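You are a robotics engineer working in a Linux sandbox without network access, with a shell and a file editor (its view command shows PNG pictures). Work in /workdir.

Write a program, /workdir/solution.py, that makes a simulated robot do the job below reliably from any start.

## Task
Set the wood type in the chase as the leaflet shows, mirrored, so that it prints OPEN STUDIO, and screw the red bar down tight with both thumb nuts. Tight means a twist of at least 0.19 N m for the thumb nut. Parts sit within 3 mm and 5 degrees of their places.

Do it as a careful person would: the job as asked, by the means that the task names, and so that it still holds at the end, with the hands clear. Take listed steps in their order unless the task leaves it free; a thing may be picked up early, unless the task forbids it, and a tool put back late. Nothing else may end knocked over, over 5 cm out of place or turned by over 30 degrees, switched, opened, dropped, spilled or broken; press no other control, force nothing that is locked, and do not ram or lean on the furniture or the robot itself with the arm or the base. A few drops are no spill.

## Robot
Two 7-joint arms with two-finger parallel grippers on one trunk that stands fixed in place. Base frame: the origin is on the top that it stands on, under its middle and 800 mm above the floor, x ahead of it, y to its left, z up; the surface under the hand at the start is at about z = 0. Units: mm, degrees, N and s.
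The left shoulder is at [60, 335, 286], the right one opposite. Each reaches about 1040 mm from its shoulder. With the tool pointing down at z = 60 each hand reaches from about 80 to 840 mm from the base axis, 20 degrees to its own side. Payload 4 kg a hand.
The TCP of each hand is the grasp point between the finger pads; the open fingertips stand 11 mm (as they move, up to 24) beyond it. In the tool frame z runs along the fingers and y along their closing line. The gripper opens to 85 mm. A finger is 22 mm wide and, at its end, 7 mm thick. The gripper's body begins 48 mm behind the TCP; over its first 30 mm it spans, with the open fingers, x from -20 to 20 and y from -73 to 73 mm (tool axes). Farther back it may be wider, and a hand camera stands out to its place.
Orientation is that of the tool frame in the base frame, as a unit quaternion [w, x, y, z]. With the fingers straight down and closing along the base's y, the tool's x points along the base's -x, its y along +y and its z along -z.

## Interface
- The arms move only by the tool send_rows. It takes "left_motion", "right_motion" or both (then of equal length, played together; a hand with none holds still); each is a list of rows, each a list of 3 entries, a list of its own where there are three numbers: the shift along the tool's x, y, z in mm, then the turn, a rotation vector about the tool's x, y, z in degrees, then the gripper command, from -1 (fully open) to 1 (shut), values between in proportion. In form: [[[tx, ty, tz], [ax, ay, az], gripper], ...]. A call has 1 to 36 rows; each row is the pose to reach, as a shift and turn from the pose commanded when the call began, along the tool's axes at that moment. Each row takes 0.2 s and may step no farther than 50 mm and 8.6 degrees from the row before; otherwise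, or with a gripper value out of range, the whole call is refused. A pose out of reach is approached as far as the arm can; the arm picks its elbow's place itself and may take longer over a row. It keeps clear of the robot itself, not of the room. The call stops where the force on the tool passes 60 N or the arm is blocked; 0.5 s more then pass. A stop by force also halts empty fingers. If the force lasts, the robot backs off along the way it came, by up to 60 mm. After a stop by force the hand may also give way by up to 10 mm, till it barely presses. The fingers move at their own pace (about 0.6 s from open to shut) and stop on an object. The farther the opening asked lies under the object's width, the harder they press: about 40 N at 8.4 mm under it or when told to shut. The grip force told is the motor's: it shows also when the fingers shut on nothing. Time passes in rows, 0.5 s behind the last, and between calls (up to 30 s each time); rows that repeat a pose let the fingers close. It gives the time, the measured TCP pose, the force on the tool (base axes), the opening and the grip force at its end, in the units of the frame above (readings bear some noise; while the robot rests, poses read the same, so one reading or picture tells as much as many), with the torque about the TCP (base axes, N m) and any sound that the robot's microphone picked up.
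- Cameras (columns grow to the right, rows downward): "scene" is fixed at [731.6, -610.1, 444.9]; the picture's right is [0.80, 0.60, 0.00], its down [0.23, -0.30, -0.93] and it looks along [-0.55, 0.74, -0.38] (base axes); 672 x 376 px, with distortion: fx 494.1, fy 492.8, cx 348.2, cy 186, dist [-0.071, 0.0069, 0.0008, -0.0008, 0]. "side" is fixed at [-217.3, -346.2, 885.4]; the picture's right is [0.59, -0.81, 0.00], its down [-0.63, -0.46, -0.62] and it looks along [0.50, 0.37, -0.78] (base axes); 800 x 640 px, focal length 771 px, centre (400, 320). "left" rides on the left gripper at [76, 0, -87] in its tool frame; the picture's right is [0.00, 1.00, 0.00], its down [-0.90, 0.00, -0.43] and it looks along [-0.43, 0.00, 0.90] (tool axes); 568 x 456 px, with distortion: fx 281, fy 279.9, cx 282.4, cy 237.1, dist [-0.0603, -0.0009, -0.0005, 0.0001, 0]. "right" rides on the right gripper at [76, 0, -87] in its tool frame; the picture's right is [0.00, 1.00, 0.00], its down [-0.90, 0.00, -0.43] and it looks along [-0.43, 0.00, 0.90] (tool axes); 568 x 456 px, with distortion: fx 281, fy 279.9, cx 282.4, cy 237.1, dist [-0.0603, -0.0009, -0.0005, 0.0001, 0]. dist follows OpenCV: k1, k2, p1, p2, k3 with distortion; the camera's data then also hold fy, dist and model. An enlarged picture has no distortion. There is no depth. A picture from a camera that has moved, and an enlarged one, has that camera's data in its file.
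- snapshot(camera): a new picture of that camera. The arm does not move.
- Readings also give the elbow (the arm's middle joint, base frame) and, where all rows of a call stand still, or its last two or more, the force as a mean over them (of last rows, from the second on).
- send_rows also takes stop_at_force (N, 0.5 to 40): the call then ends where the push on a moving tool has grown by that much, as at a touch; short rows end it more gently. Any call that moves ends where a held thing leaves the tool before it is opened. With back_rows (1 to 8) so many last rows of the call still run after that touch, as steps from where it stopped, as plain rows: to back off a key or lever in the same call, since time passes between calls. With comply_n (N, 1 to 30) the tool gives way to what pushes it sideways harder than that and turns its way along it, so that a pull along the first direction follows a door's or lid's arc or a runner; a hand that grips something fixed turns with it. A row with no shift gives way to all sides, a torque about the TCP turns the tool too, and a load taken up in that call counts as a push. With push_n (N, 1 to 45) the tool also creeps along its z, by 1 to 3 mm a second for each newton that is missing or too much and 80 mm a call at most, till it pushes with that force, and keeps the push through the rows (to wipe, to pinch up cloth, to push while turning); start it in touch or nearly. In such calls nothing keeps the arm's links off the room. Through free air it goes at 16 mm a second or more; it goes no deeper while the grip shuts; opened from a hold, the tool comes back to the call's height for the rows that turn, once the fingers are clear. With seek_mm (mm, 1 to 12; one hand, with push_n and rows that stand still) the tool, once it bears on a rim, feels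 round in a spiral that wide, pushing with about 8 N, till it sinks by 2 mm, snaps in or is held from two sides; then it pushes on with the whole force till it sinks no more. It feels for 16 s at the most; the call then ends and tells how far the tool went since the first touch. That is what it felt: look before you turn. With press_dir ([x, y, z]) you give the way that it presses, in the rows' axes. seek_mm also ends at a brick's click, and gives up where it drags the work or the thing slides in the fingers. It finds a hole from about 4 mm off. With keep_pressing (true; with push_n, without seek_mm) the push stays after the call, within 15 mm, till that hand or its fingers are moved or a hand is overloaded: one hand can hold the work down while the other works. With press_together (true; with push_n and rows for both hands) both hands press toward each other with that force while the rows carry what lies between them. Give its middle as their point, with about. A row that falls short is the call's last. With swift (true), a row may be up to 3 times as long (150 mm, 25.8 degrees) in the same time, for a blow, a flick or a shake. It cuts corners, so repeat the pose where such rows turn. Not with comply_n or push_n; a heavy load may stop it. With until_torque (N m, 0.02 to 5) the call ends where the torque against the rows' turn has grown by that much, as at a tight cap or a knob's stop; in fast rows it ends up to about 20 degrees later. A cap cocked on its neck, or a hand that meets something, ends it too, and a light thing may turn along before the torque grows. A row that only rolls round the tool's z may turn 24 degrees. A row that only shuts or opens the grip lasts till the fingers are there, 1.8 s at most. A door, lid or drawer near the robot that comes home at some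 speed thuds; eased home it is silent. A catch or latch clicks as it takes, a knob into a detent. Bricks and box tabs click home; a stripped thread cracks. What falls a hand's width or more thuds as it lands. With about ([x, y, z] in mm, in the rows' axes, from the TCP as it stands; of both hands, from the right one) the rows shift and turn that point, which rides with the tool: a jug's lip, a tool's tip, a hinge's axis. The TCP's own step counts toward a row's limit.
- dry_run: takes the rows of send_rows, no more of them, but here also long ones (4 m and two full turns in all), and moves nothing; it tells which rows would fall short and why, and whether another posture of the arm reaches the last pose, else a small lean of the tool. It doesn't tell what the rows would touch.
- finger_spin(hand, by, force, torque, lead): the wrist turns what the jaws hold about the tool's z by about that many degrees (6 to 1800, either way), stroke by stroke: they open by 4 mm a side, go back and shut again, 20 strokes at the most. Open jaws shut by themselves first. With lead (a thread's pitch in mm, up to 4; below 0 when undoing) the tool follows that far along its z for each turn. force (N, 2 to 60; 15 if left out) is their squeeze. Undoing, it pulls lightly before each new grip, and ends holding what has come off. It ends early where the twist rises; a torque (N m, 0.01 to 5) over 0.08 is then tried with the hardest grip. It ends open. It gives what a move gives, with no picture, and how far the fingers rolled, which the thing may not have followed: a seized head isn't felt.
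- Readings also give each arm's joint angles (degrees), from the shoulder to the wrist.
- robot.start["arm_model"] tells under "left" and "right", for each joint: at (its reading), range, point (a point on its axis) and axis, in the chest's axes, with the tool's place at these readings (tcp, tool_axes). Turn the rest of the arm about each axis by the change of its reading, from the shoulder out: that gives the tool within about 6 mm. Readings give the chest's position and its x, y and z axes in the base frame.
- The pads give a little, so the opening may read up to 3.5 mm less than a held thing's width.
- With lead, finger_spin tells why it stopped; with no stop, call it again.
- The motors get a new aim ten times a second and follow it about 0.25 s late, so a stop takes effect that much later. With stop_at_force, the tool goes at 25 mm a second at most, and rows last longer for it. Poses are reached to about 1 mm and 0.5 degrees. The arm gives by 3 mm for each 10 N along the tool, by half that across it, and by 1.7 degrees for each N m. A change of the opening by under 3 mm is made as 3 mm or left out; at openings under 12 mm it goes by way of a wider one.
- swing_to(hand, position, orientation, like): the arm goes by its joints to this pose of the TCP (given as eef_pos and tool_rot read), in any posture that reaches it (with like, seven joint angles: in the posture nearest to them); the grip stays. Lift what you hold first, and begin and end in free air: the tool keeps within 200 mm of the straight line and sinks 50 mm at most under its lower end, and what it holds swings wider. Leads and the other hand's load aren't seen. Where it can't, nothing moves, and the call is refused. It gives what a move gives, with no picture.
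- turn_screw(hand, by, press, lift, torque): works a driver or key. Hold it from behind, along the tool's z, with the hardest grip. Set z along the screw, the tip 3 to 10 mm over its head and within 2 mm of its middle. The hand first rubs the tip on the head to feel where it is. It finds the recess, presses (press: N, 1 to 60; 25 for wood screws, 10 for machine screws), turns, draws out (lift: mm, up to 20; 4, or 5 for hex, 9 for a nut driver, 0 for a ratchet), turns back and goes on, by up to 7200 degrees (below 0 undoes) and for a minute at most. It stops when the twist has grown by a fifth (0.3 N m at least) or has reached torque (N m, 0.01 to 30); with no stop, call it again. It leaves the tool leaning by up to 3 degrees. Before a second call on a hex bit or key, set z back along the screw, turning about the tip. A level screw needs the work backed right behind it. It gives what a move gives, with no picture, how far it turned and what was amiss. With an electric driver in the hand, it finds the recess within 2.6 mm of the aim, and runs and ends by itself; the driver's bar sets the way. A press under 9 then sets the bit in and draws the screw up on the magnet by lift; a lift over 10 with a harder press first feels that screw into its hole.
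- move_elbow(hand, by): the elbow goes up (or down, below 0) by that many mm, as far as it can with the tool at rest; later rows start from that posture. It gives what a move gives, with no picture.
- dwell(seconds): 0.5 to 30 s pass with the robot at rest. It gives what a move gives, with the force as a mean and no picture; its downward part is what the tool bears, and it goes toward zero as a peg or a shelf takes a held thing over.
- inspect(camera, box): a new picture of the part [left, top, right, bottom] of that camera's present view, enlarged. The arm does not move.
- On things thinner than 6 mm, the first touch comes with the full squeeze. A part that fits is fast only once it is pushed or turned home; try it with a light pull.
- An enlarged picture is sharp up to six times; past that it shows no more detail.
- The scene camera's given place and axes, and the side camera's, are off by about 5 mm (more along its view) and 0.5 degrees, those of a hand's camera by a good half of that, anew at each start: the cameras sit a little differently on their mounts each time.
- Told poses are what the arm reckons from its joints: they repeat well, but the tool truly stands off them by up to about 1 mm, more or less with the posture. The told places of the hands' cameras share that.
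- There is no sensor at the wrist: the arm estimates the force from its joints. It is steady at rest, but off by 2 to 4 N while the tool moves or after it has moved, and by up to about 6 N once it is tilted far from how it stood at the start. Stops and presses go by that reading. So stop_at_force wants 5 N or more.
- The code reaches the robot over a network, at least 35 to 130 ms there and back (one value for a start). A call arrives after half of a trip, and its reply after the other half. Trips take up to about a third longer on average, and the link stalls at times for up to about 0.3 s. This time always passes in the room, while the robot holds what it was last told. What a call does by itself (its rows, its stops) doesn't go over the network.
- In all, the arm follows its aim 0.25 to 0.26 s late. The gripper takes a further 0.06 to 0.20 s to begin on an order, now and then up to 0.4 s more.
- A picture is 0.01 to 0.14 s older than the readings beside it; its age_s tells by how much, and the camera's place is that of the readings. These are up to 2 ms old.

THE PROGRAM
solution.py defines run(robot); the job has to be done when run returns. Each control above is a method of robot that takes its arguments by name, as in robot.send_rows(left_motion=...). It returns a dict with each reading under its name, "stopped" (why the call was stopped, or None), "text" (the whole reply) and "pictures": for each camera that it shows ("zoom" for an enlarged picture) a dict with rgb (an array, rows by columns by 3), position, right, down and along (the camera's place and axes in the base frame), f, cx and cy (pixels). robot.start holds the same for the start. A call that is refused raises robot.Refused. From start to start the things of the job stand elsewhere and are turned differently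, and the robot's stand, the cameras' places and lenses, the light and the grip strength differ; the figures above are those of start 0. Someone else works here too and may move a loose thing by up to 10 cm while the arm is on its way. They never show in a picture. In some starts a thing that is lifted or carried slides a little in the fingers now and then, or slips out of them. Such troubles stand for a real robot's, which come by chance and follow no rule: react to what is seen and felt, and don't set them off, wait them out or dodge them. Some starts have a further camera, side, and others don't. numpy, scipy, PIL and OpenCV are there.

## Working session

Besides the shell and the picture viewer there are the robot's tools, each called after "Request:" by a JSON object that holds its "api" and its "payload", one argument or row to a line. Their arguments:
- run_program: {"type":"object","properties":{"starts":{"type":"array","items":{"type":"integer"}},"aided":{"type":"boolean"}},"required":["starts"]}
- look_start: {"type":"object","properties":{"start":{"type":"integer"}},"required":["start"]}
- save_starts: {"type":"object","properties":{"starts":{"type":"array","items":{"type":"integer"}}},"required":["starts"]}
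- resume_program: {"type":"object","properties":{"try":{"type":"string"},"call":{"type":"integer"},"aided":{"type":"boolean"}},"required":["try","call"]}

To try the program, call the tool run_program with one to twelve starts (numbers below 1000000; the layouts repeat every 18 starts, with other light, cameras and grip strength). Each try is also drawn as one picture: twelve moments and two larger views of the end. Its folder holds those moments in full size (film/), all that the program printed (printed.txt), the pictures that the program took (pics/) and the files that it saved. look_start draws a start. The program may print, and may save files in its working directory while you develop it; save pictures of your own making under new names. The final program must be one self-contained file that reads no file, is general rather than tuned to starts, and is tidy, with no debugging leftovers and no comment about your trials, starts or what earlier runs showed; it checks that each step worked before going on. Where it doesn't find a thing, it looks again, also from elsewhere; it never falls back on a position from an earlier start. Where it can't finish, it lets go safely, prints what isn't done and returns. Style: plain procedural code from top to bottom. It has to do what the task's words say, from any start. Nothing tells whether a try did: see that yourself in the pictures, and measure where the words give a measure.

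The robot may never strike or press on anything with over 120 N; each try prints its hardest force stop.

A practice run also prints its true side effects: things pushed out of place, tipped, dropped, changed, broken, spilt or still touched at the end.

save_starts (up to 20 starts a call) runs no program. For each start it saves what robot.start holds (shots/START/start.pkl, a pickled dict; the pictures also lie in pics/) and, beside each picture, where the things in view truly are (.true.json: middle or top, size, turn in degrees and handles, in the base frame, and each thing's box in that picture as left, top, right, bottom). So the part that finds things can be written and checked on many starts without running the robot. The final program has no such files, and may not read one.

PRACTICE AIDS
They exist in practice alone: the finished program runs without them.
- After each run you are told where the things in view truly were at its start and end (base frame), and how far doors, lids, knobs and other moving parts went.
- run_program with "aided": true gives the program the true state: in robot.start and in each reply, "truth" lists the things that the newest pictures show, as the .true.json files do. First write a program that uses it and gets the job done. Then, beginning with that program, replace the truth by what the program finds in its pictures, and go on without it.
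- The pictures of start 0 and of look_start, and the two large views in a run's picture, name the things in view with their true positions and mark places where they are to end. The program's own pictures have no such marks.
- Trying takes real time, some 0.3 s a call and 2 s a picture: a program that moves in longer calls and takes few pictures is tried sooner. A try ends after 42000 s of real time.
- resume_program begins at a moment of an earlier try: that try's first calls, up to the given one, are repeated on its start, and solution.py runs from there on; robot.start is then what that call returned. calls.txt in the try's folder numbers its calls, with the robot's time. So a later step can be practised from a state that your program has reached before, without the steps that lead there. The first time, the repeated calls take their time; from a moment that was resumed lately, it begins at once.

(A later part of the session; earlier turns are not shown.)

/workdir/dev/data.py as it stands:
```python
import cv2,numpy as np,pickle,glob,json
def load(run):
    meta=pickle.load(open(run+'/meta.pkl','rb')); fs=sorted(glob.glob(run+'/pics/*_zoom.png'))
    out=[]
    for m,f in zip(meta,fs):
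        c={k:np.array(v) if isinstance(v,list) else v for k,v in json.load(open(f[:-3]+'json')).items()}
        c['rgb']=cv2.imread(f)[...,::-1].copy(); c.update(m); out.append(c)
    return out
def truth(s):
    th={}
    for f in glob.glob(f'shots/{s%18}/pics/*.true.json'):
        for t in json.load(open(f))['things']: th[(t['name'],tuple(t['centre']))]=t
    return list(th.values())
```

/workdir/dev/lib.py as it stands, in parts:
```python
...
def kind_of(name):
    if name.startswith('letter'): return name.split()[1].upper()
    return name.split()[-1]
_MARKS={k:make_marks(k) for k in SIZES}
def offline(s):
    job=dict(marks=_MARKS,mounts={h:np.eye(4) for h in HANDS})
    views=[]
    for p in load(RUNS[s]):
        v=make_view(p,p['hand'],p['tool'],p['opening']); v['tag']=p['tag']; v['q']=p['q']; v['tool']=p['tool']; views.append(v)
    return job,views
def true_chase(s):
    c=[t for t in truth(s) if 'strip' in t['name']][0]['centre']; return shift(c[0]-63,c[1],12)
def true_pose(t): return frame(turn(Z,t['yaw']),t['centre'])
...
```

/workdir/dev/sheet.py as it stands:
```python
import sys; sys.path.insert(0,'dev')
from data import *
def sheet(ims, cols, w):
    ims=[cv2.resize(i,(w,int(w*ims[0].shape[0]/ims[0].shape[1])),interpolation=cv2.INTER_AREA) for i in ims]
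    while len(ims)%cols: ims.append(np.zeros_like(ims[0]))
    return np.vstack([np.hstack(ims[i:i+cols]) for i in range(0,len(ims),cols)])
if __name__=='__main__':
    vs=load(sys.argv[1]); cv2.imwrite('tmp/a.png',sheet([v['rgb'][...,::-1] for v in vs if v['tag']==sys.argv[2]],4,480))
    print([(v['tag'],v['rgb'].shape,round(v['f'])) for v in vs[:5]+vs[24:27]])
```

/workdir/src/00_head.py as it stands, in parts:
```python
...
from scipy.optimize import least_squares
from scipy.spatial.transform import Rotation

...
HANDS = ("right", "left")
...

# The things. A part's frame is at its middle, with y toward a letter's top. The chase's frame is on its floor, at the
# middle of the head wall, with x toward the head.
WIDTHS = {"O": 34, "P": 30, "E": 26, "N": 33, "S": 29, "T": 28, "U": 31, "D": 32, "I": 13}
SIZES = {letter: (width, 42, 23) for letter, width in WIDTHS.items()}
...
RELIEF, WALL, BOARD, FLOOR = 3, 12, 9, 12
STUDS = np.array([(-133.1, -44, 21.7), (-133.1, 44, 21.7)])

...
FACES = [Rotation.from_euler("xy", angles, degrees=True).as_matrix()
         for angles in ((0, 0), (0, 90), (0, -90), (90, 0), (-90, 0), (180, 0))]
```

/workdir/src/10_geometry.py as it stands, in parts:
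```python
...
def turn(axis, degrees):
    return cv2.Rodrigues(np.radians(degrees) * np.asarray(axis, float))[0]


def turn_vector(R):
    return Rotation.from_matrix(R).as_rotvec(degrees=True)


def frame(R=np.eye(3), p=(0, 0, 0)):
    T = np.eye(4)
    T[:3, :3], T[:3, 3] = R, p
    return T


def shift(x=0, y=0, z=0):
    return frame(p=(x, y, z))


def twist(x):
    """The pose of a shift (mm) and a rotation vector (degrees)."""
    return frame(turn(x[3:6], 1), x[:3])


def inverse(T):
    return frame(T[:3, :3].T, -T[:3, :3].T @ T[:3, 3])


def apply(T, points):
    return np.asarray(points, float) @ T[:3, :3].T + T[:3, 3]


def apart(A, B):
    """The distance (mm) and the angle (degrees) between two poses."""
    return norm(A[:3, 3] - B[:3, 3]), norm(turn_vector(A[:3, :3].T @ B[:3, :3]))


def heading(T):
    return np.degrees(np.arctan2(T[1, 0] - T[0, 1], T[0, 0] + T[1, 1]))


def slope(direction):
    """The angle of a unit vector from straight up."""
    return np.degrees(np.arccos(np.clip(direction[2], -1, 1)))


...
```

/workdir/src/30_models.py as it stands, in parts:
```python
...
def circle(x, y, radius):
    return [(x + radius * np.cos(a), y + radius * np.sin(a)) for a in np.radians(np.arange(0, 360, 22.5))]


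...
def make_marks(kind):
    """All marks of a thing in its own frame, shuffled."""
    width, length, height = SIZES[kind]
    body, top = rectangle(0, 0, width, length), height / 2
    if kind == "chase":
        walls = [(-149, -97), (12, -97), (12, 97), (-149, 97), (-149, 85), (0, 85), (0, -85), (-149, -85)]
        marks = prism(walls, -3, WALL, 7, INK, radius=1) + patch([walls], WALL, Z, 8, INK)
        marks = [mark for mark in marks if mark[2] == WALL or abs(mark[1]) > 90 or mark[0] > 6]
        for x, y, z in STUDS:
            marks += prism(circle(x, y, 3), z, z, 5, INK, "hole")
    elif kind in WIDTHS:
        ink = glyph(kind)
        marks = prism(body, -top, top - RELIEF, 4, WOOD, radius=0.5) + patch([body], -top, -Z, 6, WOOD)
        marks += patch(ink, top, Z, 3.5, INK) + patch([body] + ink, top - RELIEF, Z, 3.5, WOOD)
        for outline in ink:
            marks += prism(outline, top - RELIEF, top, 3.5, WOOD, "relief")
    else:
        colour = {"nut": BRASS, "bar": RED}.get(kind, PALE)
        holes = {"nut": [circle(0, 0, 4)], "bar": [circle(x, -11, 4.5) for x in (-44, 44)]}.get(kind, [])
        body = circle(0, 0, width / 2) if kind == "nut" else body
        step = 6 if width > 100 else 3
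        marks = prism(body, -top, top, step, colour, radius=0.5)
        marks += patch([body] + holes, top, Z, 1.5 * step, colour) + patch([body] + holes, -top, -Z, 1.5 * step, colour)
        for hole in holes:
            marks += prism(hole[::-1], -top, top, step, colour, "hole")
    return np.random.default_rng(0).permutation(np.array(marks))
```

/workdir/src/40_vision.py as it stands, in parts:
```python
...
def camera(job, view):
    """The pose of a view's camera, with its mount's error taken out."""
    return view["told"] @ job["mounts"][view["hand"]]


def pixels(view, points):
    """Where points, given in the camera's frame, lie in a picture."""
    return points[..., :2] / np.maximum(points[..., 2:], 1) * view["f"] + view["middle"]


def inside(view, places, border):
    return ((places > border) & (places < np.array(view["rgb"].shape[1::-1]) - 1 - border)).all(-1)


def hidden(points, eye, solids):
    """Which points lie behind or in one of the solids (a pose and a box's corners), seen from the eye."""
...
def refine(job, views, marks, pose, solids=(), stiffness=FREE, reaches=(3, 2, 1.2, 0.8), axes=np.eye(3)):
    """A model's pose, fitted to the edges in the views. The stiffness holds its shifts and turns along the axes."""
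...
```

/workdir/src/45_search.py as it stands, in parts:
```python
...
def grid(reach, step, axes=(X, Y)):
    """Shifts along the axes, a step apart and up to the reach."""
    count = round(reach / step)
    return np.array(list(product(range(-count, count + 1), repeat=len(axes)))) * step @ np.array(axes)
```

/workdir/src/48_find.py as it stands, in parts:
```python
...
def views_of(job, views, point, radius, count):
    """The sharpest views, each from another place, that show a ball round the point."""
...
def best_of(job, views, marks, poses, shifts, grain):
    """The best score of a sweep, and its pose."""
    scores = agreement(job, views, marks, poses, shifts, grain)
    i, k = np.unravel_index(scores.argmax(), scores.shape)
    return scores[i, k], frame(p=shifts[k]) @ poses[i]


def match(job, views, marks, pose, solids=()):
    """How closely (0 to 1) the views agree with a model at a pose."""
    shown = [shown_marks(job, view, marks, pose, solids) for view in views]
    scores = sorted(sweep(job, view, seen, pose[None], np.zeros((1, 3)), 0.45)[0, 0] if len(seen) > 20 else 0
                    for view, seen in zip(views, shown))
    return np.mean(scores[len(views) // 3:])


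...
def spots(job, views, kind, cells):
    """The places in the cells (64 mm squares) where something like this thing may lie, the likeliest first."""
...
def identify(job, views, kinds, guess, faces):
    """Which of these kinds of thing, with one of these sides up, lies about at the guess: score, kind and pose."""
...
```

View /workdir/tmp/a.png

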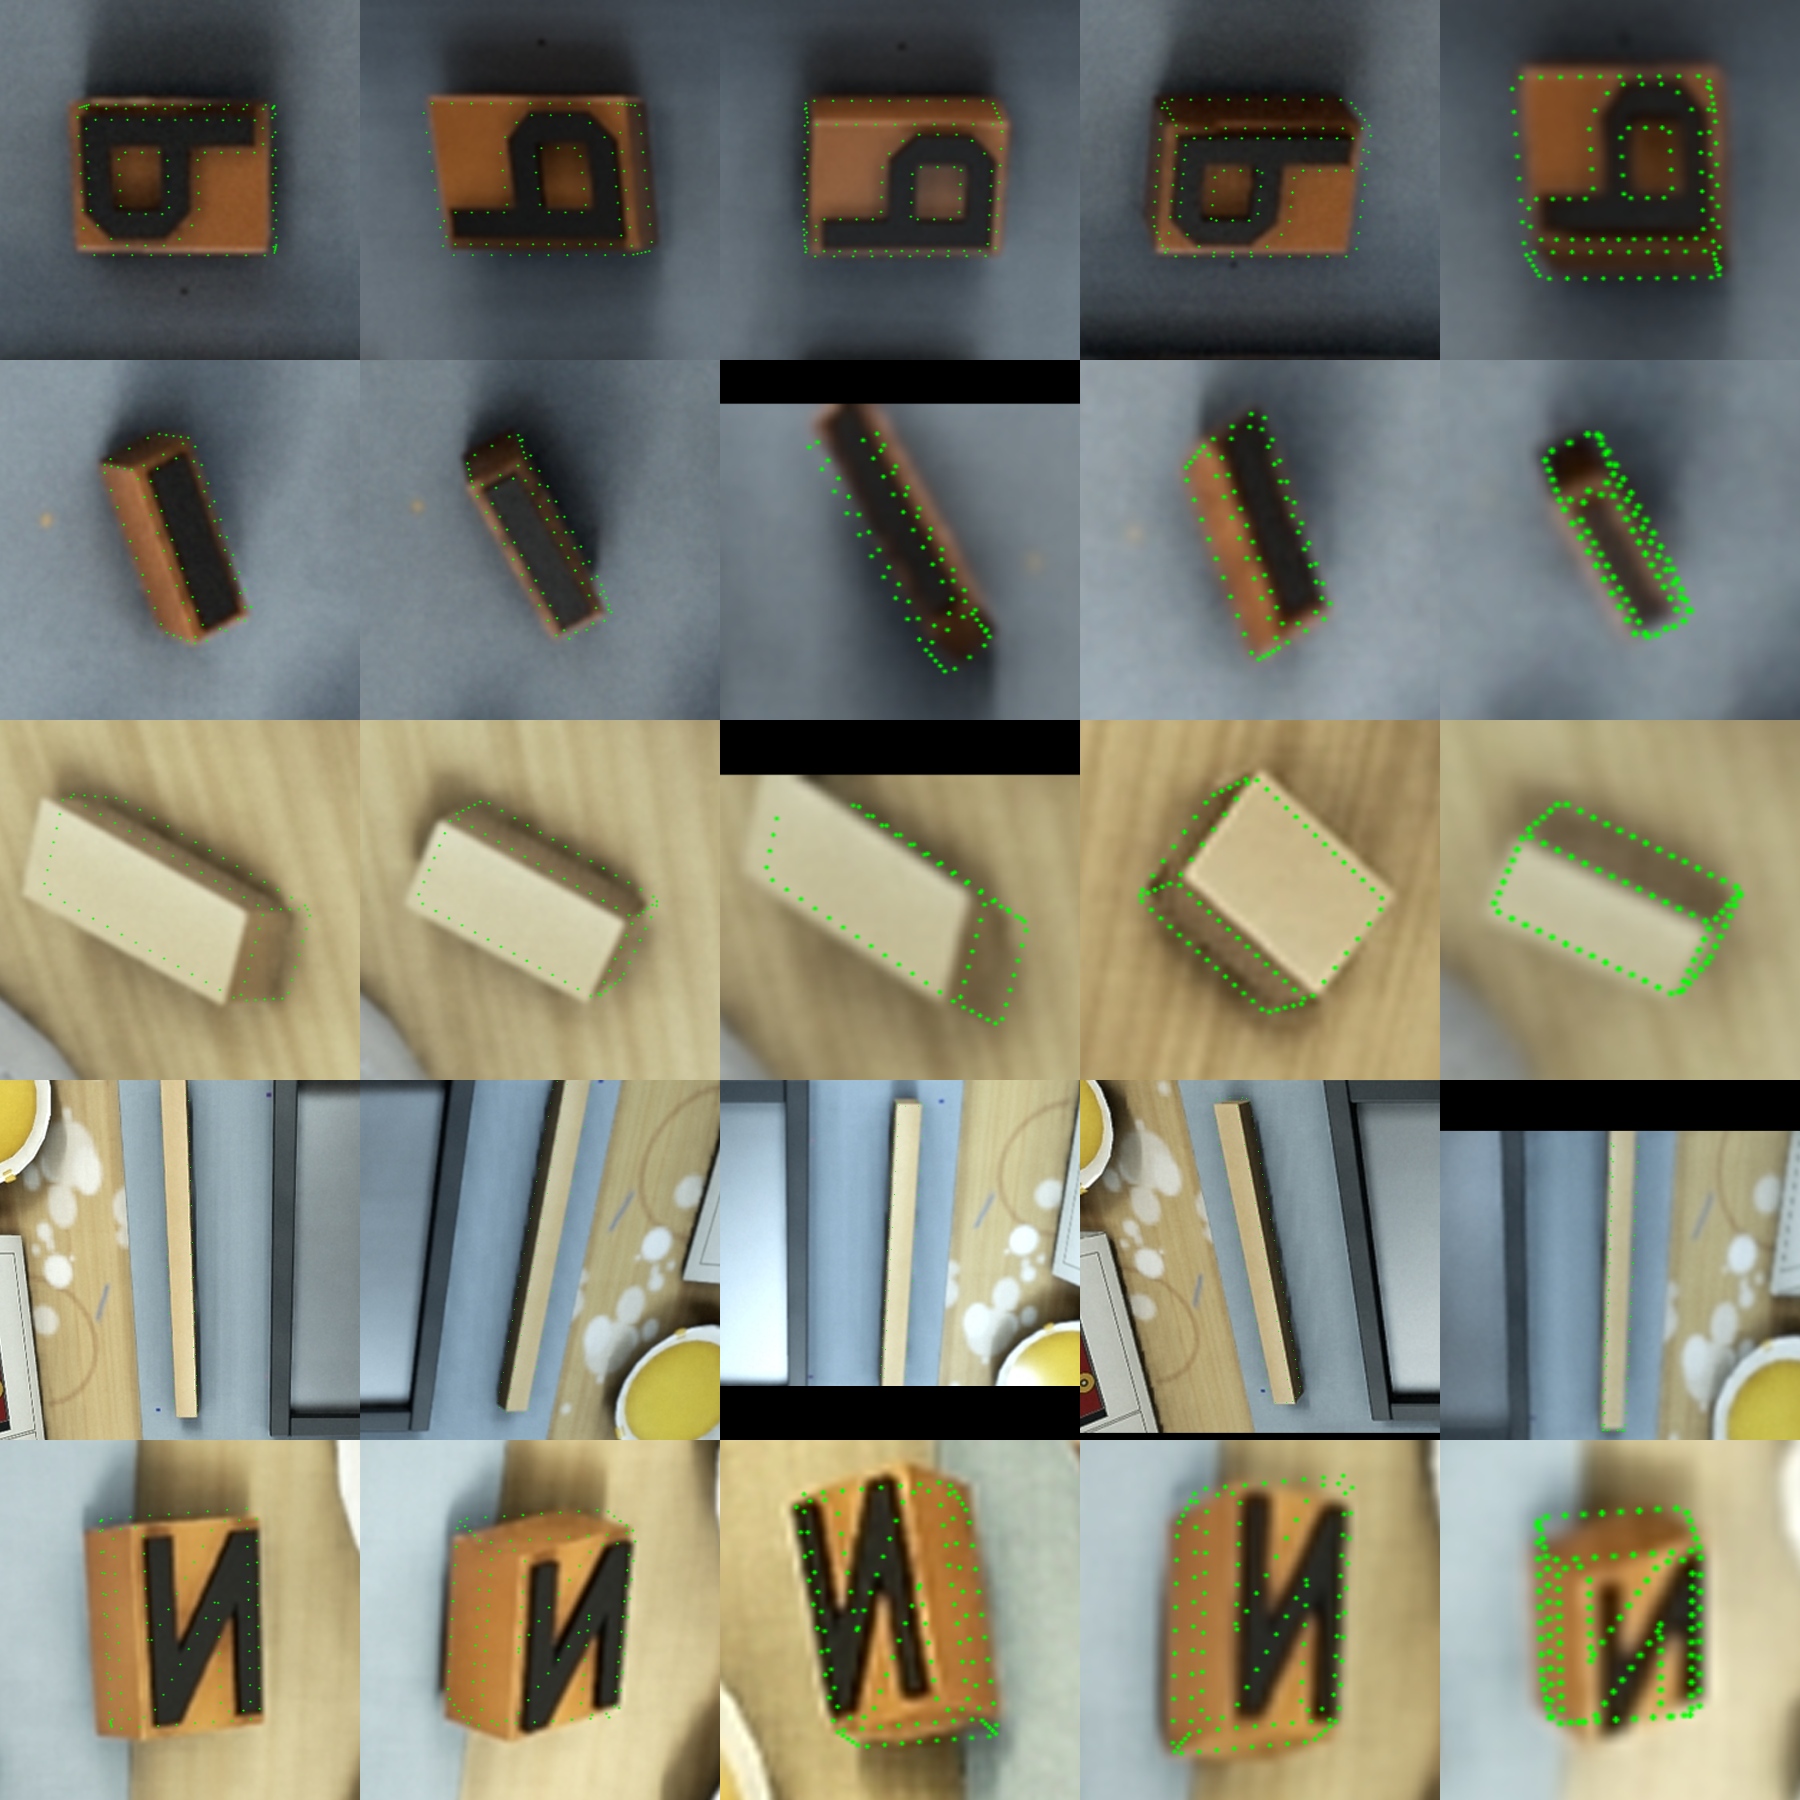

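```bash
cd /workdir && cat > /tmp/b.py <<'EOF'
exec(open('dev/lib.py').read())
cal=pickle.load(open('tmp/cal.pkl','rb'))
for s in map(int,sys.argv[1:]):
    job,views=offline(s); job['chase'],job['mounts']=cal[s]; obs=[]; T=[t for t in truth(s) if not t['tilt'] and kind_of(t['name']) in WIDTHS and kind_of(t['name'])!='I']
    for n,v in enumerate(views):
        for i,t in enumerate(T):
            P=true_pose(t); k=kind_of(t['name']); C=camera(job,v); l=apply(inverse(C),P[:3,3])
            if l[2]<50 or not inside(v,pixels(v,l),28*v['f']/l[2]) or hidden(P[:3,3][None],C[:3,3],v['solids'])[0] or v['tag']=='wide' or norm(C[:2,3]-P[:2,3])>330: continue
            sc,p=best_of(job,[v],_MARKS[k],[P],grid(8,.7),.7); p=refine(job,[v],_MARKS[k],p,stiffness=LEVEL,reaches=(1,.8))
            if match(job,[v],_MARKS[k],p)>.72: obs.append((n,i,pixels(v,apply(inverse(C),apply(p,(0,0,9))))))
    pts=np.array([np.array(t['centre'])+(0,0,8.5) for t in T])
    def res(x,use):
        out=[]; P=pts+x[20:].reshape(-1,3)
        for n,i,u in obs:
            v=views[n]; y=x[:10] if v['hand']=='right' else x[10:20]
            l=apply(inverse(v['told']@twist(y[:6])),P[i]); q=l[:2]/l[2]; q=q*(1+y[6]/100+y[7]/100*(q@q))+y[8:10]/100
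            out.append((q-(u-v['middle'])/v['f'])*l[2])
        return np.r_[np.ravel(out)/.4,x[:20]/np.tile((4,4,8,.4,.4,.4)+use,2),x[20:]/.7]
    print('start',s,len(obs),'chase-cal',[np.r_[m[:3,3],turn_vector(m[:3,:3])] for m in job['mounts'].values()])
    for use in ((1e-4,)*4,(3,1e-4,1e-4,1e-4),(3,3,2,2)):
        f=least_squares(res,np.zeros(20+pts.size),args=(use,),loss='soft_l1'); r=f.fun[:2*len(obs)]*.4
        print('  ',f.x[:10],f.x[10:20],'rms %.2f med %.2f'%(r.std(),np.median(abs(r))))
EOF
export OMP_NUM_THREADS=1 OPENBLAS_NUM_THREADS=1; (python3 /tmp/b.py 0 5 10 > /tmp/o1 &) ; python3 /tmp/b.py 3 7 11; sleep 8; cat /tmp/o1
```

```text
start 3 38 chase-cal [array([-1.73,  2.82, -2.08,  0.06, -0.18,  0.3 ]), array([ 0.28,  3.1 ,  2.66,  0.01,  0.03, -0.12])]
   [-2.29  1.44 -1.23 -0.2  -0.21  0.    0.   -0.    0.   -0.  ] [ 2.99  0.12  2.03 -0.52 -0.05 -0.34 -0.   -0.    0.   -0.  ] rms 0.39 med 0.12
   [-2.32  1.51 -1.72 -0.19 -0.2   0.    0.13 -0.    0.   -0.  ] [ 3.13  0.24  3.45 -0.52 -0.08 -0.34 -0.42 -0.    0.   -0.  ] rms 0.37 med 0.11
   [-1.92  0.78 -1.24  0.03 -0.02  0.02  0.05  0.13  0.43 -0.54] [ 3.66 -0.8   4.62 -0.19  0.02 -0.39 -0.48  0.06  0.3  -0.87] rms 0.33 med 0.12
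start 7 42 chase-cal [array([-0.25,  1.51,  1.38, -0.12,  0.19,  0.02]), array([ 3.21,  5.18, -6.46, -0.08, -0.05, -0.07])]
   [ 0.11 -2.08  1.64 -0.61  0.29  0.35  0.    0.   -0.    0.  ] [ 3.49  4.68 -5.82 -0.08 -0.29  0.1  -0.   -0.   -0.   -0.  ] rms 0.25 med 0.09
   [ 0.22 -2.51 -1.98 -0.67  0.29  0.32  0.97  0.   -0.    0.  ] [ 3.82  4.31 -3.87 -0.13 -0.34  0.09 -0.6  -0.   -0.   -0.  ] rms 0.22 med 0.10
   [ 0.36 -1.44 -5.85 -0.93  0.11  0.32  1.73  0.18 -0.29  0.75] [ 3.68  3.72 -4.26 -0.1  -0.37  0.08 -0.4  -0.22 -0.1  -0.23] rms 0.16 med 0.07
start 11 41 chase-cal [array([ 2.8 , -0.89,  6.42,  0.04, -0.02,  0.05]), array([ 0.77, -0.76, -5.06,  0.06,  0.21, -0.08])]
   [ 5.51 -2.65  5.91 -0.24 -0.21  0.17  0.   -0.   -0.   -0.  ] [-2.81 -0.98 -4.72  0.14  0.5   0.11  0.   -0.   -0.   -0.  ] rms 0.31 med 0.15
   [ 5.95 -2.9   4.11 -0.26 -0.27  0.14  0.54 -0.   -0.   -0.  ] [-2.84 -0.97 -5.    0.14  0.5   0.11  0.1  -0.   -0.   -0.  ] rms 0.30 med 0.13
   [ 3.37 -3.46 10.88 -0.1  -0.11  0.21 -0.99 -0.54 -0.22 -0.48] [-2.59 -0.92 -1.13  0.07 -0.12  0.04 -0.78 -1.29 -1.24  0.15] rms 0.25 med 0.11
start 0 39 chase-cal [array([ 1.98,  0.04, -1.6 , -0.01, -0.14, -0.03]), array([ 0.17,  3.01,  0.27, -0.07, -0.14,  0.16])]
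   [ 0.96 -1.35 -1.33 -0.31 -0.05 -0.24 -0.   -0.    0.   -0.  ] [ 0.21  2.23  1.46 -0.11 -0.08 -0.04 -0.   -0.    0.   -0.  ] rms 0.45 med 0.11
   [ 0.83 -1.66  2.1  -0.36 -0.05 -0.23 -0.98 -0.    0.   -0.  ] [ 0.26  2.14  2.23 -0.12 -0.09 -0.04 -0.24 -0.    0.   -0.  ] rms 0.40 med 0.10
   [ 2.42 -2.7   7.87 -0.16  0.33 -0.2  -2.22 -0.7   1.11 -0.62] [ 1.3   1.86  2.77 -0.19 -0.05 -0.04 -0.34 -0.16  0.37  0.06] rms 0.25 med 0.09
start 5 41 chase-cal [array([-3.32,  2.37, -3.14, -0.1 , -0.09,  0.08]), array([-1.07, -0.56, -9.42,  0.02,  0.02,  0.  ])]
   [-2.04  2.89 -2.5  -0.01 -0.37  0.22 -0.    0.    0.    0.  ] [-1.62 -1.23 -9.1  -0.03  0.03  0.21 -0.    0.   -0.   -0.  ] rms 0.24 med 0.10
   [-2.24  3.02 -0.76  0.   -0.34  0.24 -0.51  0.    0.    0.  ] [-1.33 -1.3  -7.27 -0.06 -0.02  0.21 -0.61 -0.   -0.   -0.  ] rms 0.23 med 0.11
   [-1.11  3.25 -1.18  0.06 -0.12  0.25 -0.37 -0.19  0.73 -0.04] [-1.57 -1.33 -8.57  0.01  0.    0.19 -0.15  0.02 -0.08 -0.13] rms 0.21 med 0.12
start 10 47 chase-cal [array([ 3.75, -3.86,  9.12,  0.08, -0.05,  0.12]), array([ 1.77,  2.58, -3.56, -0.21, -0.13,  0.15])]
   [ 3.48 -2.72 10.28  0.19 -0.14  0.14 -0.   -0.    0.   -0.  ] [ 1.34  1.36 -3.46 -0.43 -0.    0.26  0.   -0.    0.   -0.  ] rms 0.21 med 0.09
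   [ 3.52 -2.66 11.97  0.21 -0.14  0.13 -0.44 -0.    0.   -0.  ] [ 1.    1.48 -4.45 -0.41  0.05  0.26  0.32 -0.    0.   -0.  ] rms 0.19 med 0.09
   [ 4.3  -3.04 14.45  0.31  0.15  0.15 -0.89 -0.64  0.77 -0.29] [ 1.18  1.16 -3.78 -0.32  0.04  0.25  0.33 -0.26  0.   -0.21] rms 0.13 med 0.08
```

```bash
cd /workdir && python3 - <<'EOF'
p='src/30_models.py'; s=open(p).read()
s=s.replace('''        walls = [(-149, -97), (12, -97), (12, 97), (-149, 97), (-149, 85), (0, 85), (0, -85), (-149, -85)]
''','''        foot = -width / 2
        walls = [*body[2:], *body[:2], (foot, INNER), (HEAD, INNER), (HEAD, -INNER), (foot, -INNER)]
''').replace("abs(mark[1]) > 90 or mark[0] > 6]","abs(mark[1]) > INNER + 5 or mark[0] > HEAD + 5]")
open(p,'w').write(s)
p='src/00_head.py'; s=open(p).read()
s=s.replace('''The chase's frame is on its floor, at the
# middle of the head wall, with x toward the head.''','''The chase's frame is at the middle of its
# floor, with x toward the head wall.''')
s=s.replace('STUDS = np.array([(-133.1, -44, 21.7), (-133.1, 44, 21.7)])','HEAD, INNER = 68.5, 85\nSTUDS = np.array([(-64.6, -44, 21.7), (-64.6, 44, 21.7)])')
open(p,'w').write(s)
p='dev/lib.py'; s=open(p).read()
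s=s.replace("shift(c[0]-63,c[1],12)","shift(c[0]-63-68.5,c[1],12)")
s+='''CELLS=grid(600,64)+(280,20,0); CELLS=CELLS[abs(CELLS[:,0]-280)<270]
'''
open(p,'w').write(s)
EOF
cat > src/50_calibrate.py <<'EOF'


def find_chase(job, views):
    """The chase's pose from one hand's views, or None."""
    found = [identify(job, views, ["chase"], pose, FACES[:1]) for _, pose in spots(job, views, "chase", CELLS)[:6]]
    score, _, pose = max(found, key=lambda entry: entry[0])
    return frame(turn(Z, heading(pose)), (*pose[:2, 3], FLOOR)), score


def calibrate(job, views):
    """Fits the errors of both cameras' mounts to where the views show the chase and some letters."""
    marks, landmarks = job["marks"], [("chase", job["chase"])]
    for hand in HANDS:
        own = [view for view in views if view["hand"] == hand and view["survey"]]
        for _, guess in spots(job, own, "U", CELLS)[:6]:
            score, kind, pose = identify(job, views_of(job, own, guess[:3, 3], 25, 2), list(WIDTHS), guess, FACES[:1])
            if score > 0.65 and slope(pose[:3, 2]) < 10 and all(apart(pose, other)[0] > 25 for _, other in landmarks):
                landmarks.append((kind, frame(turn(Z, heading(pose)), (*pose[:2, 3], guess[2, 3]))))
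    sights = []
    for number, (kind, pose) in enumerate(landmarks):
        for view in views_of(job, views, pose[:3, 3], 0.6 * SIZES[kind][1], 20):
            heights = [shift(z=z) @ pose for z in ((-10, -5, 0, 5, 10) if kind == "chase" else [0])]
            seen = best_of(job, [view], marks[kind][:300], heights, grid(16, 1), 1)[1]
            seen = refine(job, [view], marks[kind], seen, stiffness=UPRIGHT, reaches=(1.2, 1, 0.8))
            if match(job, [view], marks[kind], seen) > 0.7:
                sights.append((number, view, apply(inverse(view["told"]) @ seen, 10 * Z)))
    places = np.array([apply(pose, 10 * Z) for _, pose in landmarks])
    doubt = np.r_[(4, 4, 8, 0.4, 0.4, 0.4) * 2, 20, 20, 0.1, np.full(places.size - 3, 20)]

    def misses(x):
        errors, points = dict(zip(HANDS, map(twist, x[:12].reshape(2, 6)))), places + x[12:].reshape(-1, 3)
        return np.r_[np.ravel([np.cross(apply(inverse(view["told"] @ errors[view["hand"]]), points[number]), ray / norm(ray))
                               for number, view, ray in sights]) / 0.3, x / doubt]

    fit = least_squares(misses, np.zeros(len(doubt)), loss="soft_l1", x_scale=doubt)
    job["mounts"] = dict(zip(HANDS, map(twist, fit.x[:12].reshape(2, 6))))
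    job["chase"] = frame(p=fit.x[12:15]) @ job["chase"]
    return fit, landmarks, sights, places + fit.x[12:].reshape(-1, 3)
EOF
echo 'UPRIGHT = (0.05, 0.05, 0.3, 100, 100, 0.05)' >> src/00_head.py
cat > /tmp/t.py <<'EOF'
exec(open('dev/lib.py').read())
for s in map(int,sys.argv[1:]):
    job,views=offline(s); t=time.time()
    for v in views: v['survey']=v['tag'] in('wide','tile')
    views=[v for v in views if v['tag']!='studs']
    job['chase'],sc=find_chase(job,[v for v in views if v['survey'] and v['hand']=='left']); c0=job['chase'][:3,3]-true_chase(s)[:3,3]
    f,L,S,P=calibrate(job,views); r=abs(f.fun[:3*len(S)])*.3
    T=np.array([x['centre'] for x in truth(s)]); d=[(p-(0,0,9.5)-T[norm(T-p,axis=1).argmin()]) for p in P[1:]]
    print(s,'%.0fs %.2f'%(time.time()-t,sc),c0,''.join(k[0] for k,_ in L),len(S),sum(n==0 for n,_,_ in S),f.x[:6],f.x[6:12],'med %.2f max %.2f'%(np.median(r),r.max()),'chase',job['chase'][:3,3]-true_chase(s)[:3,3],'letters',np.median(d,0),flush=True)
    pickle.dump((job['chase'],job['mounts']),open('tmp/cal%d.pkl'%s,'wb'))
EOF
cat > dev/par.sh <<'EOF'
#!/bin/bash
# usage: par.sh script  (all 18 layouts on two cores)
export OMP_NUM_THREADS=1 OPENBLAS_NUM_THREADS=1 OPENCV_FOR_THREADS_NUM=1
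python3 $1 $(seq 0 8) > /tmp/o1 2>&1 & python3 $1 $(seq 9 17) > /tmp/o2 2>&1; wait; cat /tmp/o1 /tmp/o2
EOF
chmod +x dev/par.sh; dev/par.sh /tmp/t.py
```

```text
0 9s 0.88 [ 0.37 -3.72  0.  ] cDUNPOET 56 11 [ 0.9  -1.64 -1.79 -0.33 -0.07 -0.26] [ 0.09  1.97  0.79 -0.21 -0.05 -0.04] med 0.11 max 3.27 chase [ 0.63  0.66 -0.03] letters [-0.25  0.54  0.23]
1 9s 0.83 [-0.83  1.18  0.  ] cDPUEOON 59 13 [-3.12  1.5   1.11  0.19 -0.04 -0.07] [-2.55 -0.49 -1.99  0.29 -0.09  0.08] med 0.19 max 1.88 chase [ 1.67 -0.75 -0.02] letters [ 0.11 -0.18  1.38]
2 9s 0.85 [-2.57  0.57  0.  ] cODDNPEO 58 12 [-0.93 -1.45 -0.87  0.03  0.36 -0.09] [-1.86 -0.19 -0.12 -0.09 -0.21  0.04] med 0.12 max 2.26 chase [ 0.73  0.19 -0.01] letters [-0.45  0.29 -0.04]
3 8s 0.82 [ 1.89 -4.48  0.  ] cNPUOO 44 12 [-0.99  0.69 -0.28 -0.29 -0.51 -0.08] [ 1.33  0.93  3.15 -0.3   0.26 -0.25] med 0.14 max 3.02 chase [ 0.77 -0.65 -0.02] letters [-0.89 -0.67 -0.33]
4 8s 0.83 [ 0.7  -0.53  0.  ] cOOEPI 24 6 [ 0.99  1.51 -7.47 -0.09 -0.12  0.22] [-0.88 -0.99 -2.26 -0.1  -0.03  0.05] med 0.09 max 0.89 chase [ 2.1  -1.39 -0.  ] letters [ 0.42 -1.17  3.75]
5 8s 0.86 [0.36 4.92 0.  ] cUOONPU 42 13 [-1.24  2.55 -0.75  0.09 -0.51  0.09] [-2.08 -1.39 -8.1  -0.    0.16  0.17] med 0.13 max 1.32 chase [ 1.42 -0.5  -0.03] letters [ 0.04 -0.34 -1.1 ]
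6 9s 0.87 [3.93 2.18 0.  ] cDUNPOOE 65 11 [ 0.76  0.95  3.1  -0.15 -0.05 -0.13] [-1.58 -1.45 -0.79 -0.05  0.59 -0.02] med 0.16 max 2.88 chase [ 1.27  0.61 -0.01] letters [-0.29  0.78 -0.48]
7 9s 0.89 [ 2.82 -1.37  0.  ] cOUTIEDO 56 10 [-6.68  3.    1.29  0.07  1.13  0.82] [ 2.95  3.22 -7.31 -0.43 -0.26  0.13] med 0.14 max 2.00 chase [ 1.46  1.21 -0.01] letters [0.31 1.02 0.68]
8 8s 0.88 [ 0.65 -2.38  0.  ] cDOPNOE 34 9 [ 2.16  1.09  2.18 -0.25  0.04 -0.06] [-1.55  1.47 -2.45 -0.2   0.09  0.14] med 0.09 max 1.76 chase [ 1.5  -0.47 -0.  ] letters [ 0.2  -0.47  0.81]
9 8s 0.84 [5.24 0.05 0.  ] cOOUNPDS 54 11 [-0.03  3.76 -7.42  0.2   0.25  0.33] [-2.24 -0.39 -3.34 -0.32  0.58  0.38] med 0.14 max 1.63 chase [2.29 0.36 0.01] letters [0.73 0.45 1.48]
10 9s 0.88 [ 3.03 -2.71  0.  ] cOEDTPUO 46 9 [ 3.32 -2.8   8.93  0.17 -0.1   0.12] [ 2.31  1.4  -4.94 -0.52 -0.13  0.22] med 0.10 max 2.05 chase [ 1.43  0.76 -0.  ] letters [0.   0.23 1.21]
11 9s 0.88 [4.08 4.02 0.  ] cODTUOPN 47 10 [3.13 3.58 5.53 0.41 0.17 0.33] [-1.12 -0.52 -5.84  0.22  0.19  0.02] med 0.16 max 7.50 chase [ 3.55 -0.57 -0.02] letters [ 2.42 -0.61  0.79]
12 8s 0.76 [ 1.89 -1.27  0.  ] cODUPENO 47 13 [-3.49  0.53  2.07  0.13  0.07  0.21] [-1.11  0.82 -5.11 -0.    0.22 -0.1 ] med 0.15 max 1.88 chase [ 1.49 -0.58 -0.01] letters [ 0.27 -0.32  0.87]
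13 9s 0.88 [3.03 0.02 0.  ] cUONTESDO 54 10 [-2.46 -3.74 -6.36  0.21  0.4   0.05] [ 2.11  3.75 -1.26  0.23 -0.01  0.01] med 0.13 max 2.16 chase [ 0.83  0.13 -0.  ] letters [-0.22  0.58  1.21]
14 9s 0.84 [-0.93 -1.17  0.  ] cOPNUEO 55 12 [-4.32  0.99  0.33  0.36 -0.12  0.12] [-0.15  0.99  5.14  0.31 -0.12  0.1 ] med 0.11 max 1.35 chase [0.35 0.12 0.01] letters [-0.86  0.24 -0.64]
15 9s 0.86 [ 2.55 -1.62  0.  ] cUDPENOO 54 12 [-3.26 -0.88 -0.59  0.06 -0.16 -0.14] [-1.9   0.39 -1.06 -0.12  0.38  0.13] med 0.14 max 1.54 chase [ 1.51 -0.01 -0.01] letters [-0.02  0.12  1.08]
16 8s 0.84 [-3.75 -1.37  0.  ] cOUOPDNE 57 11 [-0.16  0.15 -4.34  0.27 -0.14 -0.12] [-2.78  0.25 -1.17 -0.04 -0.07 -0.23] med 0.12 max 1.61 chase [ 0.66 -0.87  0.  ] letters [-0.97 -0.21  1.4 ]
17 9s 0.90 [1.37 2.81 0.  ] cOUUPEN 50 11 [ 0.86  0.45  1.54  0.23  0.03 -0.07] [ 0.42 -3.2   0.86 -0.08  0.07  0.12] med 0.12 max 1.64 chase [0.64 0.64 0.01] letters [-0.46  0.66  0.15]
```

```bash
cd /workdir && cat >> /tmp/t.py <<'EOF'
    if len(sys.argv)<5:
        R=f.fun[:3*len(S)].reshape(-1,3)*.3
        for n,(k,p) in enumerate(L): print(k,P[n],'%.1f'%heading(p),' '.join('%s%s%d:%.1f'%(v['hand'][0],v['tag'][0],[w is v for w in views].index(True),norm(e)) for (m,v,_),e in zip(S,R) if m==n))
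EOF
python3 /tmp/t.py 7 11 0
```

```text
7 8s 0.89 [ 2.82 -1.37  0.  ] cOUTIEDO 56 10 [-6.68  3.    1.29  0.07  1.13  0.82] [ 2.95  3.22 -7.31 -0.43 -0.26  0.13] med 0.14 max 2.00 chase [ 1.46  1.21 -0.01] letters [0.31 1.02 0.68]
chase [304.96  51.21  21.99] 0.2 rc54:2.0 rt46:0.5 lc27:0.5 rc55:0.6 lc24:0.6 lc25:1.0 lw12:0.1 lw16:0.4 rw48:0.5 lw20:0.8
O [247.19 261.03  31.18] 90.1 rt49:0.2 lt7:0.1 lt10:0.2 lw12:0.4 lw16:0.3
U [ 387.49 -100.07   32.12] 172.9 rt39:0.3 lt18:0.4 rt42:0.1 lt22:0.3 rt46:0.9 lc27:0.1
T [331.37 261.02  31.42] -90.5 rt49:0.4 lt6:0.0 lt10:0.1 lw12:0.3
I [331.01 196.9   30.84] -89.9 rt50:0.2 rc52:0.8 lt10:0.7 lc26:0.9 lt14:0.7 lc24:0.8 rc55:0.3 rw44:0.5 lw4:0.7 lw16:1.2 lw20:0.8
E [247.72 196.93  31.82] -89.7 rt50:0.3 lt10:0.3 lc26:0.2 lt14:0.3 lc24:0.2 lc25:0.2 rw44:0.3 lw4:0.3 lw16:0.8 lw20:0.2
D [ 280.31 -188.84   30.28] -103.1 rt38:0.6 lt22:0.2 rt42:0.3 lw16:0.1 rw32:0.4
O [247.01 325.14  30.64] 90.3 lt7:0.2 lt10:0.4 rw48:0.2 lw0:0.1 lw16:0.2
11 8s 0.88 [4.08 4.02 0.  ] cODTUOPN 47 10 [3.13 3.58 5.53 0.41 0.17 0.33] [-1.12 -0.52 -5.84  0.22  0.19  0.02] med 0.16 max 7.50 chase [ 3.55 -0.57 -0.02] letters [ 2.42 -0.61  0.79]
chase [257.05  49.43  21.98] 0.1 rt46:0.7 lc26:0.3 rc52:7.8 lc24:0.2 rc53:3.2 lc25:0.2 lt15:0.8 lw16:0.6 rw48:0.7 lw20:0.9
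O [198.61 259.55  30.91] -89.9 rt49:0.5 lt10:0.8 lt7:0.7 lw12:1.0 lw16:0.6 lw20:0.6
D [ 53.42 -82.88  22.29] -173.2 lt19:0.5 rt41:0.6 rt45:0.0 lt23:0.1 lw12:0.4
T [283.18 259.48  30.46] -90.1 rt49:0.8 lt7:0.2 lt10:0.4 lw12:0.5 lw16:0.7
U [ 408.51 -236.14   32.56] 2.0 rt34:0.4 lt22:0.4
O [196.49 350.96  29.37] 156.5 lt3:0.1 lt7:0.1 lt10:0.5 lw16:0.1
P [283.45 -97.15  31.94] -90.2 lt18:0.1 rt37:0.2 lc24:0.4 rt42:0.6 lc26:0.4 lt22:0.4 rt46:0.1 lc27:0.1 rw48:0.2
N [ 304.72 -160.61   32.19] -43.3 rt38:0.6 lt22:0.5 rt42:0.4 lw16:0.1 rw32:0.4 rw48:0.6
0 8s 0.88 [ 0.37 -3.72  0.  ] cDUNPOET 56 11 [ 0.9  -1.64 -1.79 -0.33 -0.07 -0.26] [ 0.09  1.97  0.79 -0.21 -0.05 -0.04] med 0.11 max 3.27 chase [ 0.63  0.66 -0.03] letters [-0.25  0.54  0.23]
chase [254.13 100.66  21.97] -0.0 lc26:0.1 rc55:3.4 lc24:0.3 lc27:0.3 rc52:0.5 lc25:0.9 lt15:0.1 rw44:0.5 rw48:1.4 lw16:0.7 lw20:1.8
D [ 169.77 -128.46   31.14] -12.5 lt18:0.2 rt37:0.4 lt23:0.1 rt41:0.1
U [399.83 -74.31  30.04] -164.5 rt42:0.0 lt18:0.3 lt22:0.2 rt46:0.1 rc53:0.2 lw12:0.3 rw36:0.2
N [ 377.67 -144.44   30.68] -73.6 rt38:0.2 lt17:0.1 lt22:0.2 rt42:0.3 rc53:0.5 rw44:0.2 rw48:1.9
P [283.59 -60.44  30.73] 101.2 lt18:0.2 rt42:0.1 rt46:0.4 lt22:0.2 rc52:0.9 lc27:0.4 rc53:0.6 rw36:0.3 lw12:0.2 rw48:0.8
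O [216.96 395.75  31.89] 80.6 lt3:0.2 lt7:0.1 lw8:0.2
E [223.21 261.36  30.65] -63.1 rt49:0.3 lt7:0.1 lt10:0.2 lc26:0.4 lc24:0.2 lc25:0.2 lw12:0.5 lw16:0.9 lw20:0.7
T [280.75 310.06  31.68] -90.7 lt7:0.3 lt10:0.2 rw48:0.2 lw0:0.2 lw12:0.2
```

```bash
cd /workdir && cat > src/55_room.py <<'EOF'


def standing_points(job, views):
    """Points on whatever stands up from the table, by stereo between the views."""
    heights = 430 - 1 / np.linspace(1 / 430, 1 / 130, 110)
    greys, lenses, votes = [], [], []
    for view in views:
        grey = view["tone"][:270, :, 1]
        grey = grey - cv2.blur(grey, (7, 7))
        greys.append(grey / np.sqrt(cv2.blur(grey * grey, (7, 7)) + 0.03 ** 2))
        K = np.array([[view["f"], 0, view["middle"][0]], [0, view["f"], view["middle"][1]], Z])
        lenses.append(K @ inverse(camera(job, view))[:3])
    for i, view in enumerate(views):
        others = np.argsort([norm(other["told"][:3, 3] - view["told"][:3, 3]) for other in views])[1:5]
        scores = []
        for z in heights:
            planes = [P @ np.array([X, Y, z * Z, Z]) for P in lenses]
            first, second = np.zeros((2, *greys[i].shape), np.float32)
            for k in others:
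                seen = cv2.warpPerspective(greys[k], planes[i] @ np.linalg.inv(planes[k]), greys[i].shape[::-1])
                score = cv2.blur(seen * greys[i], (7, 7))
                first, second = np.maximum(first, score), np.maximum(second, np.minimum(first, score))
            scores.append((first + second) / 2)
        scores = np.array(scores)
        rows, columns = np.nonzero((scores.max(0) > 0.6) & (scores.max(0) > scores[heights < 12].max(0) + 0.15))
        rays = np.c_[np.c_[columns, rows] - view["middle"], np.full(len(rows), view["f"])] @ camera(job, view)[:3, :3].T
        eye = camera(job, view)[:3, 3]
        points = eye + rays * ((heights[scores.argmax(0)[rows, columns]] - eye[2]) / rays[:, 2])[:, None]
        votes.append(np.unique(np.round(points / 5), axis=0) * 5)
    points = np.vstack(votes)
    support = sum(KDTree(vote).query(points)[0] < 7.5 for vote in votes if len(vote))
    return np.unique(points[support >= 3], axis=0)
EOF
sed -i 's/^from scipy.spatial.transform/from scipy.spatial import KDTree\nfrom scipy.spatial.transform/' src/00_head.py
cat > /tmp/t.py <<'EOF'
exec(open('dev/lib.py').read())
ims=[]
for s in map(int,sys.argv[1:]):
    job,views=offline(s); t=time.time(); job['chase'],job['mounts']=pickle.load(open('tmp/cal%d.pkl'%s,'rb'))
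    P=standing_points(job,[v for v in views if v['tag']=='wide']); print(s,len(P),time.time()-t); np.save('tmp/room%d.npy'%s,P)
    im=np.full((1300,900,3),255,np.uint8)
    for p in P[np.argsort(P[:,2])]:
        c=cv2.applyColorMap(np.uint8([[min(255,np.sqrt(max(p[2],0)/300)*255)]]),cv2.COLORMAP_JET)[0,0].tolist(); cv2.circle(im,(int(p[0]+100),int(650-p[1])),2,c,-1)
    for x in truth(s): cv2.circle(im,(int(x['centre'][0]+100),int(650-x['centre'][1])),22,(0,0,0),1)
    ims.append(im)
cv2.imwrite('tmp/a.png',np.hstack(ims))
EOF
python3 /tmp/t.py 4 10
```

```text
4 5714 5.107818126678467
10 6213 4.509714126586914
```

View /workdir/tmp/a.png

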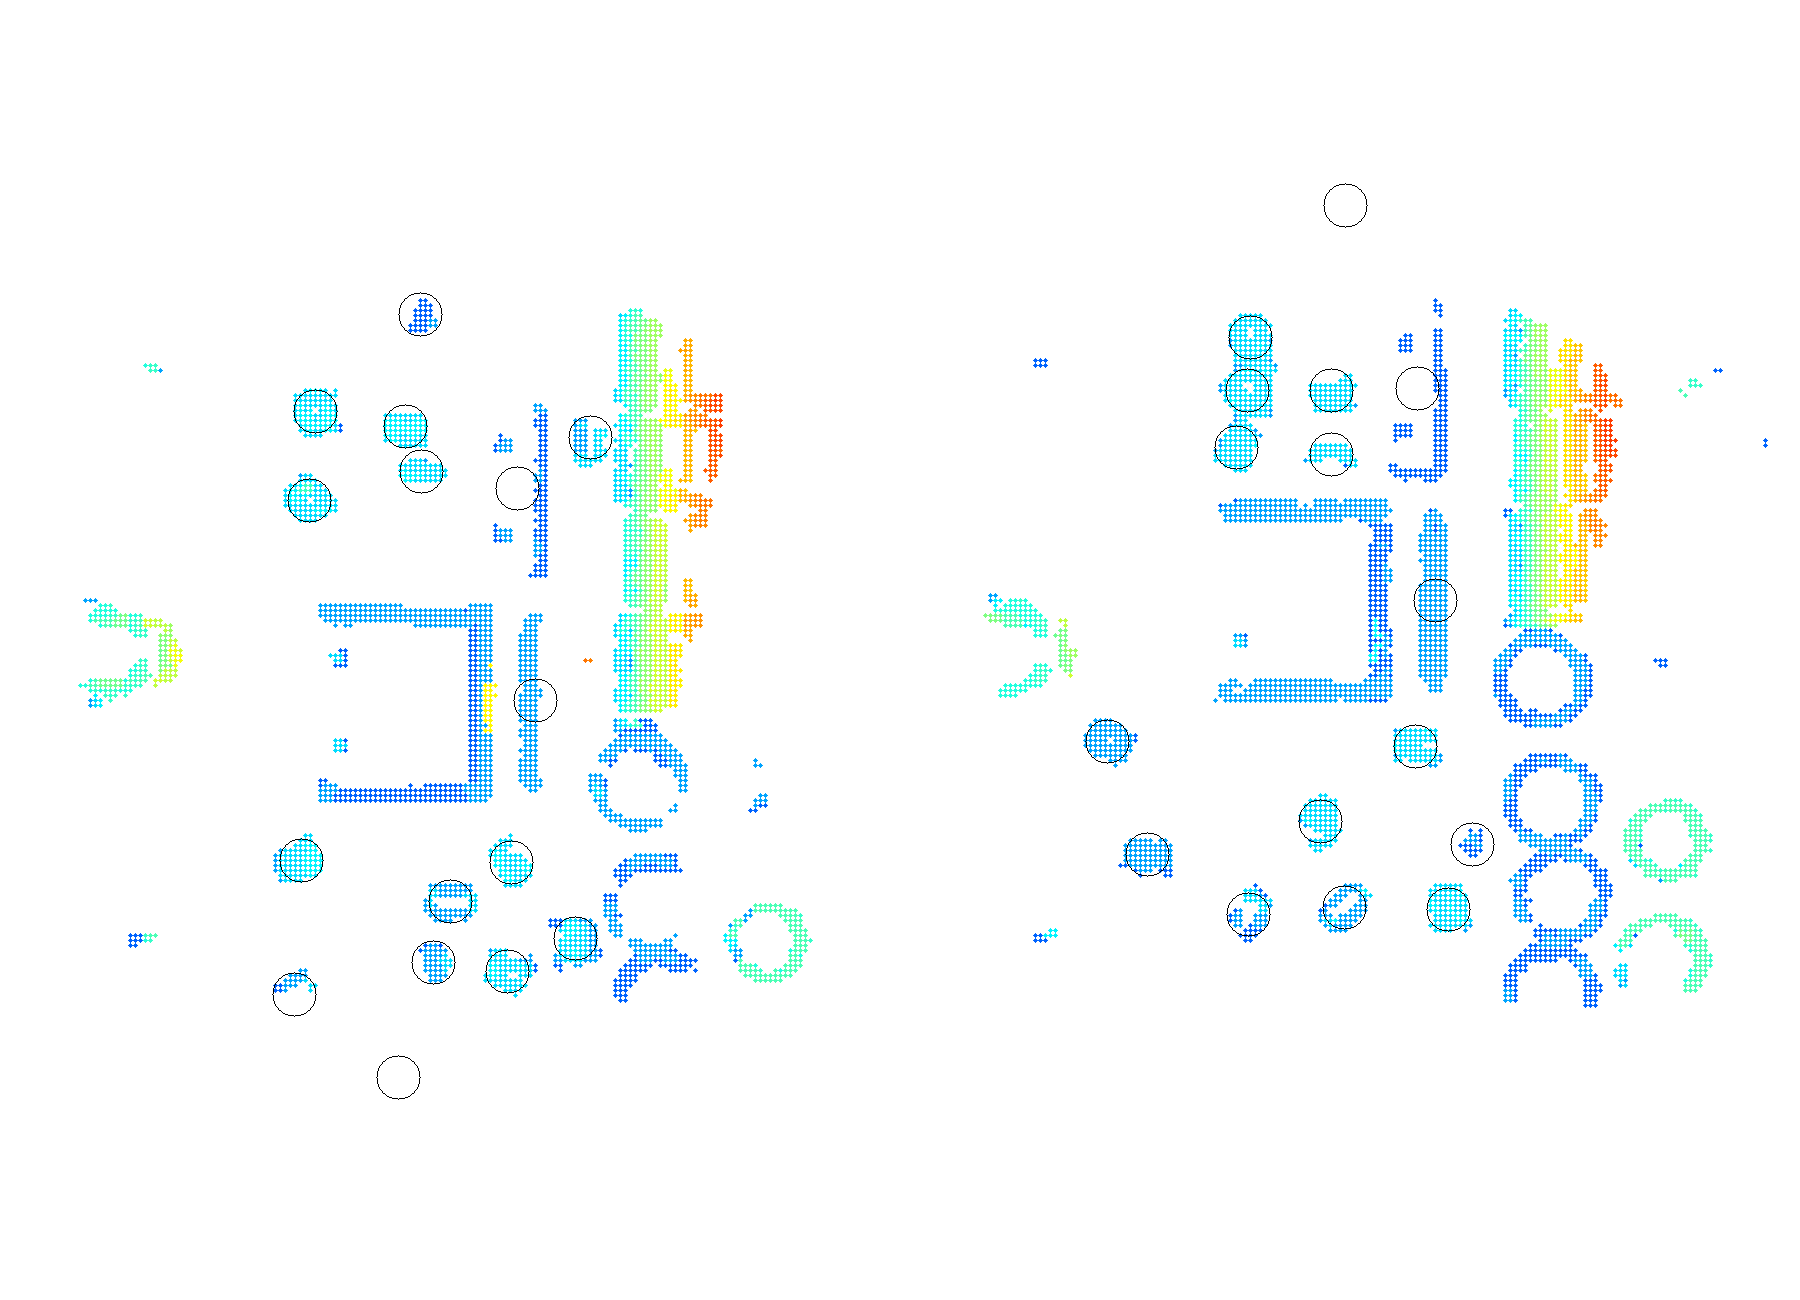

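```bash
cd /workdir && python3 - <<'EOF'
p='src/55_room.py'; s=open(p).read()
s=s.replace('view["tone"][:270, :, 1]','view["tone"][:380, :, 1]')
s=s.replace('''    return np.unique(points[support >= 3], axis=0)
''','''    points = np.unique(points[support >= 2], axis=0)
    return points[KDTree(points).query_ball_point(points, 15, return_length=True) >= 14]
''')
open(p,'w').write(s)
EOF
python3 /tmp/t.py 15 4; cp tmp/a.png tmp/b.png; python3 /tmp/t.py 0 12; python3 -c "
import cv2,numpy as np
cv2.imwrite('/workdir/tmp/a.png',cv2.resize(np.hstack([cv2.imread('/workdir/tmp/b.png'),cv2.imread('/workdir/tmp/a.png')]),None,fx=.55,fy=.55,interpolation=cv2.INTER_AREA))"
```

```text
15 8842 8.140308618545532
4 8210 7.2318360805511475
0 9261 8.01407766342163
12 8651 7.471409559249878
```

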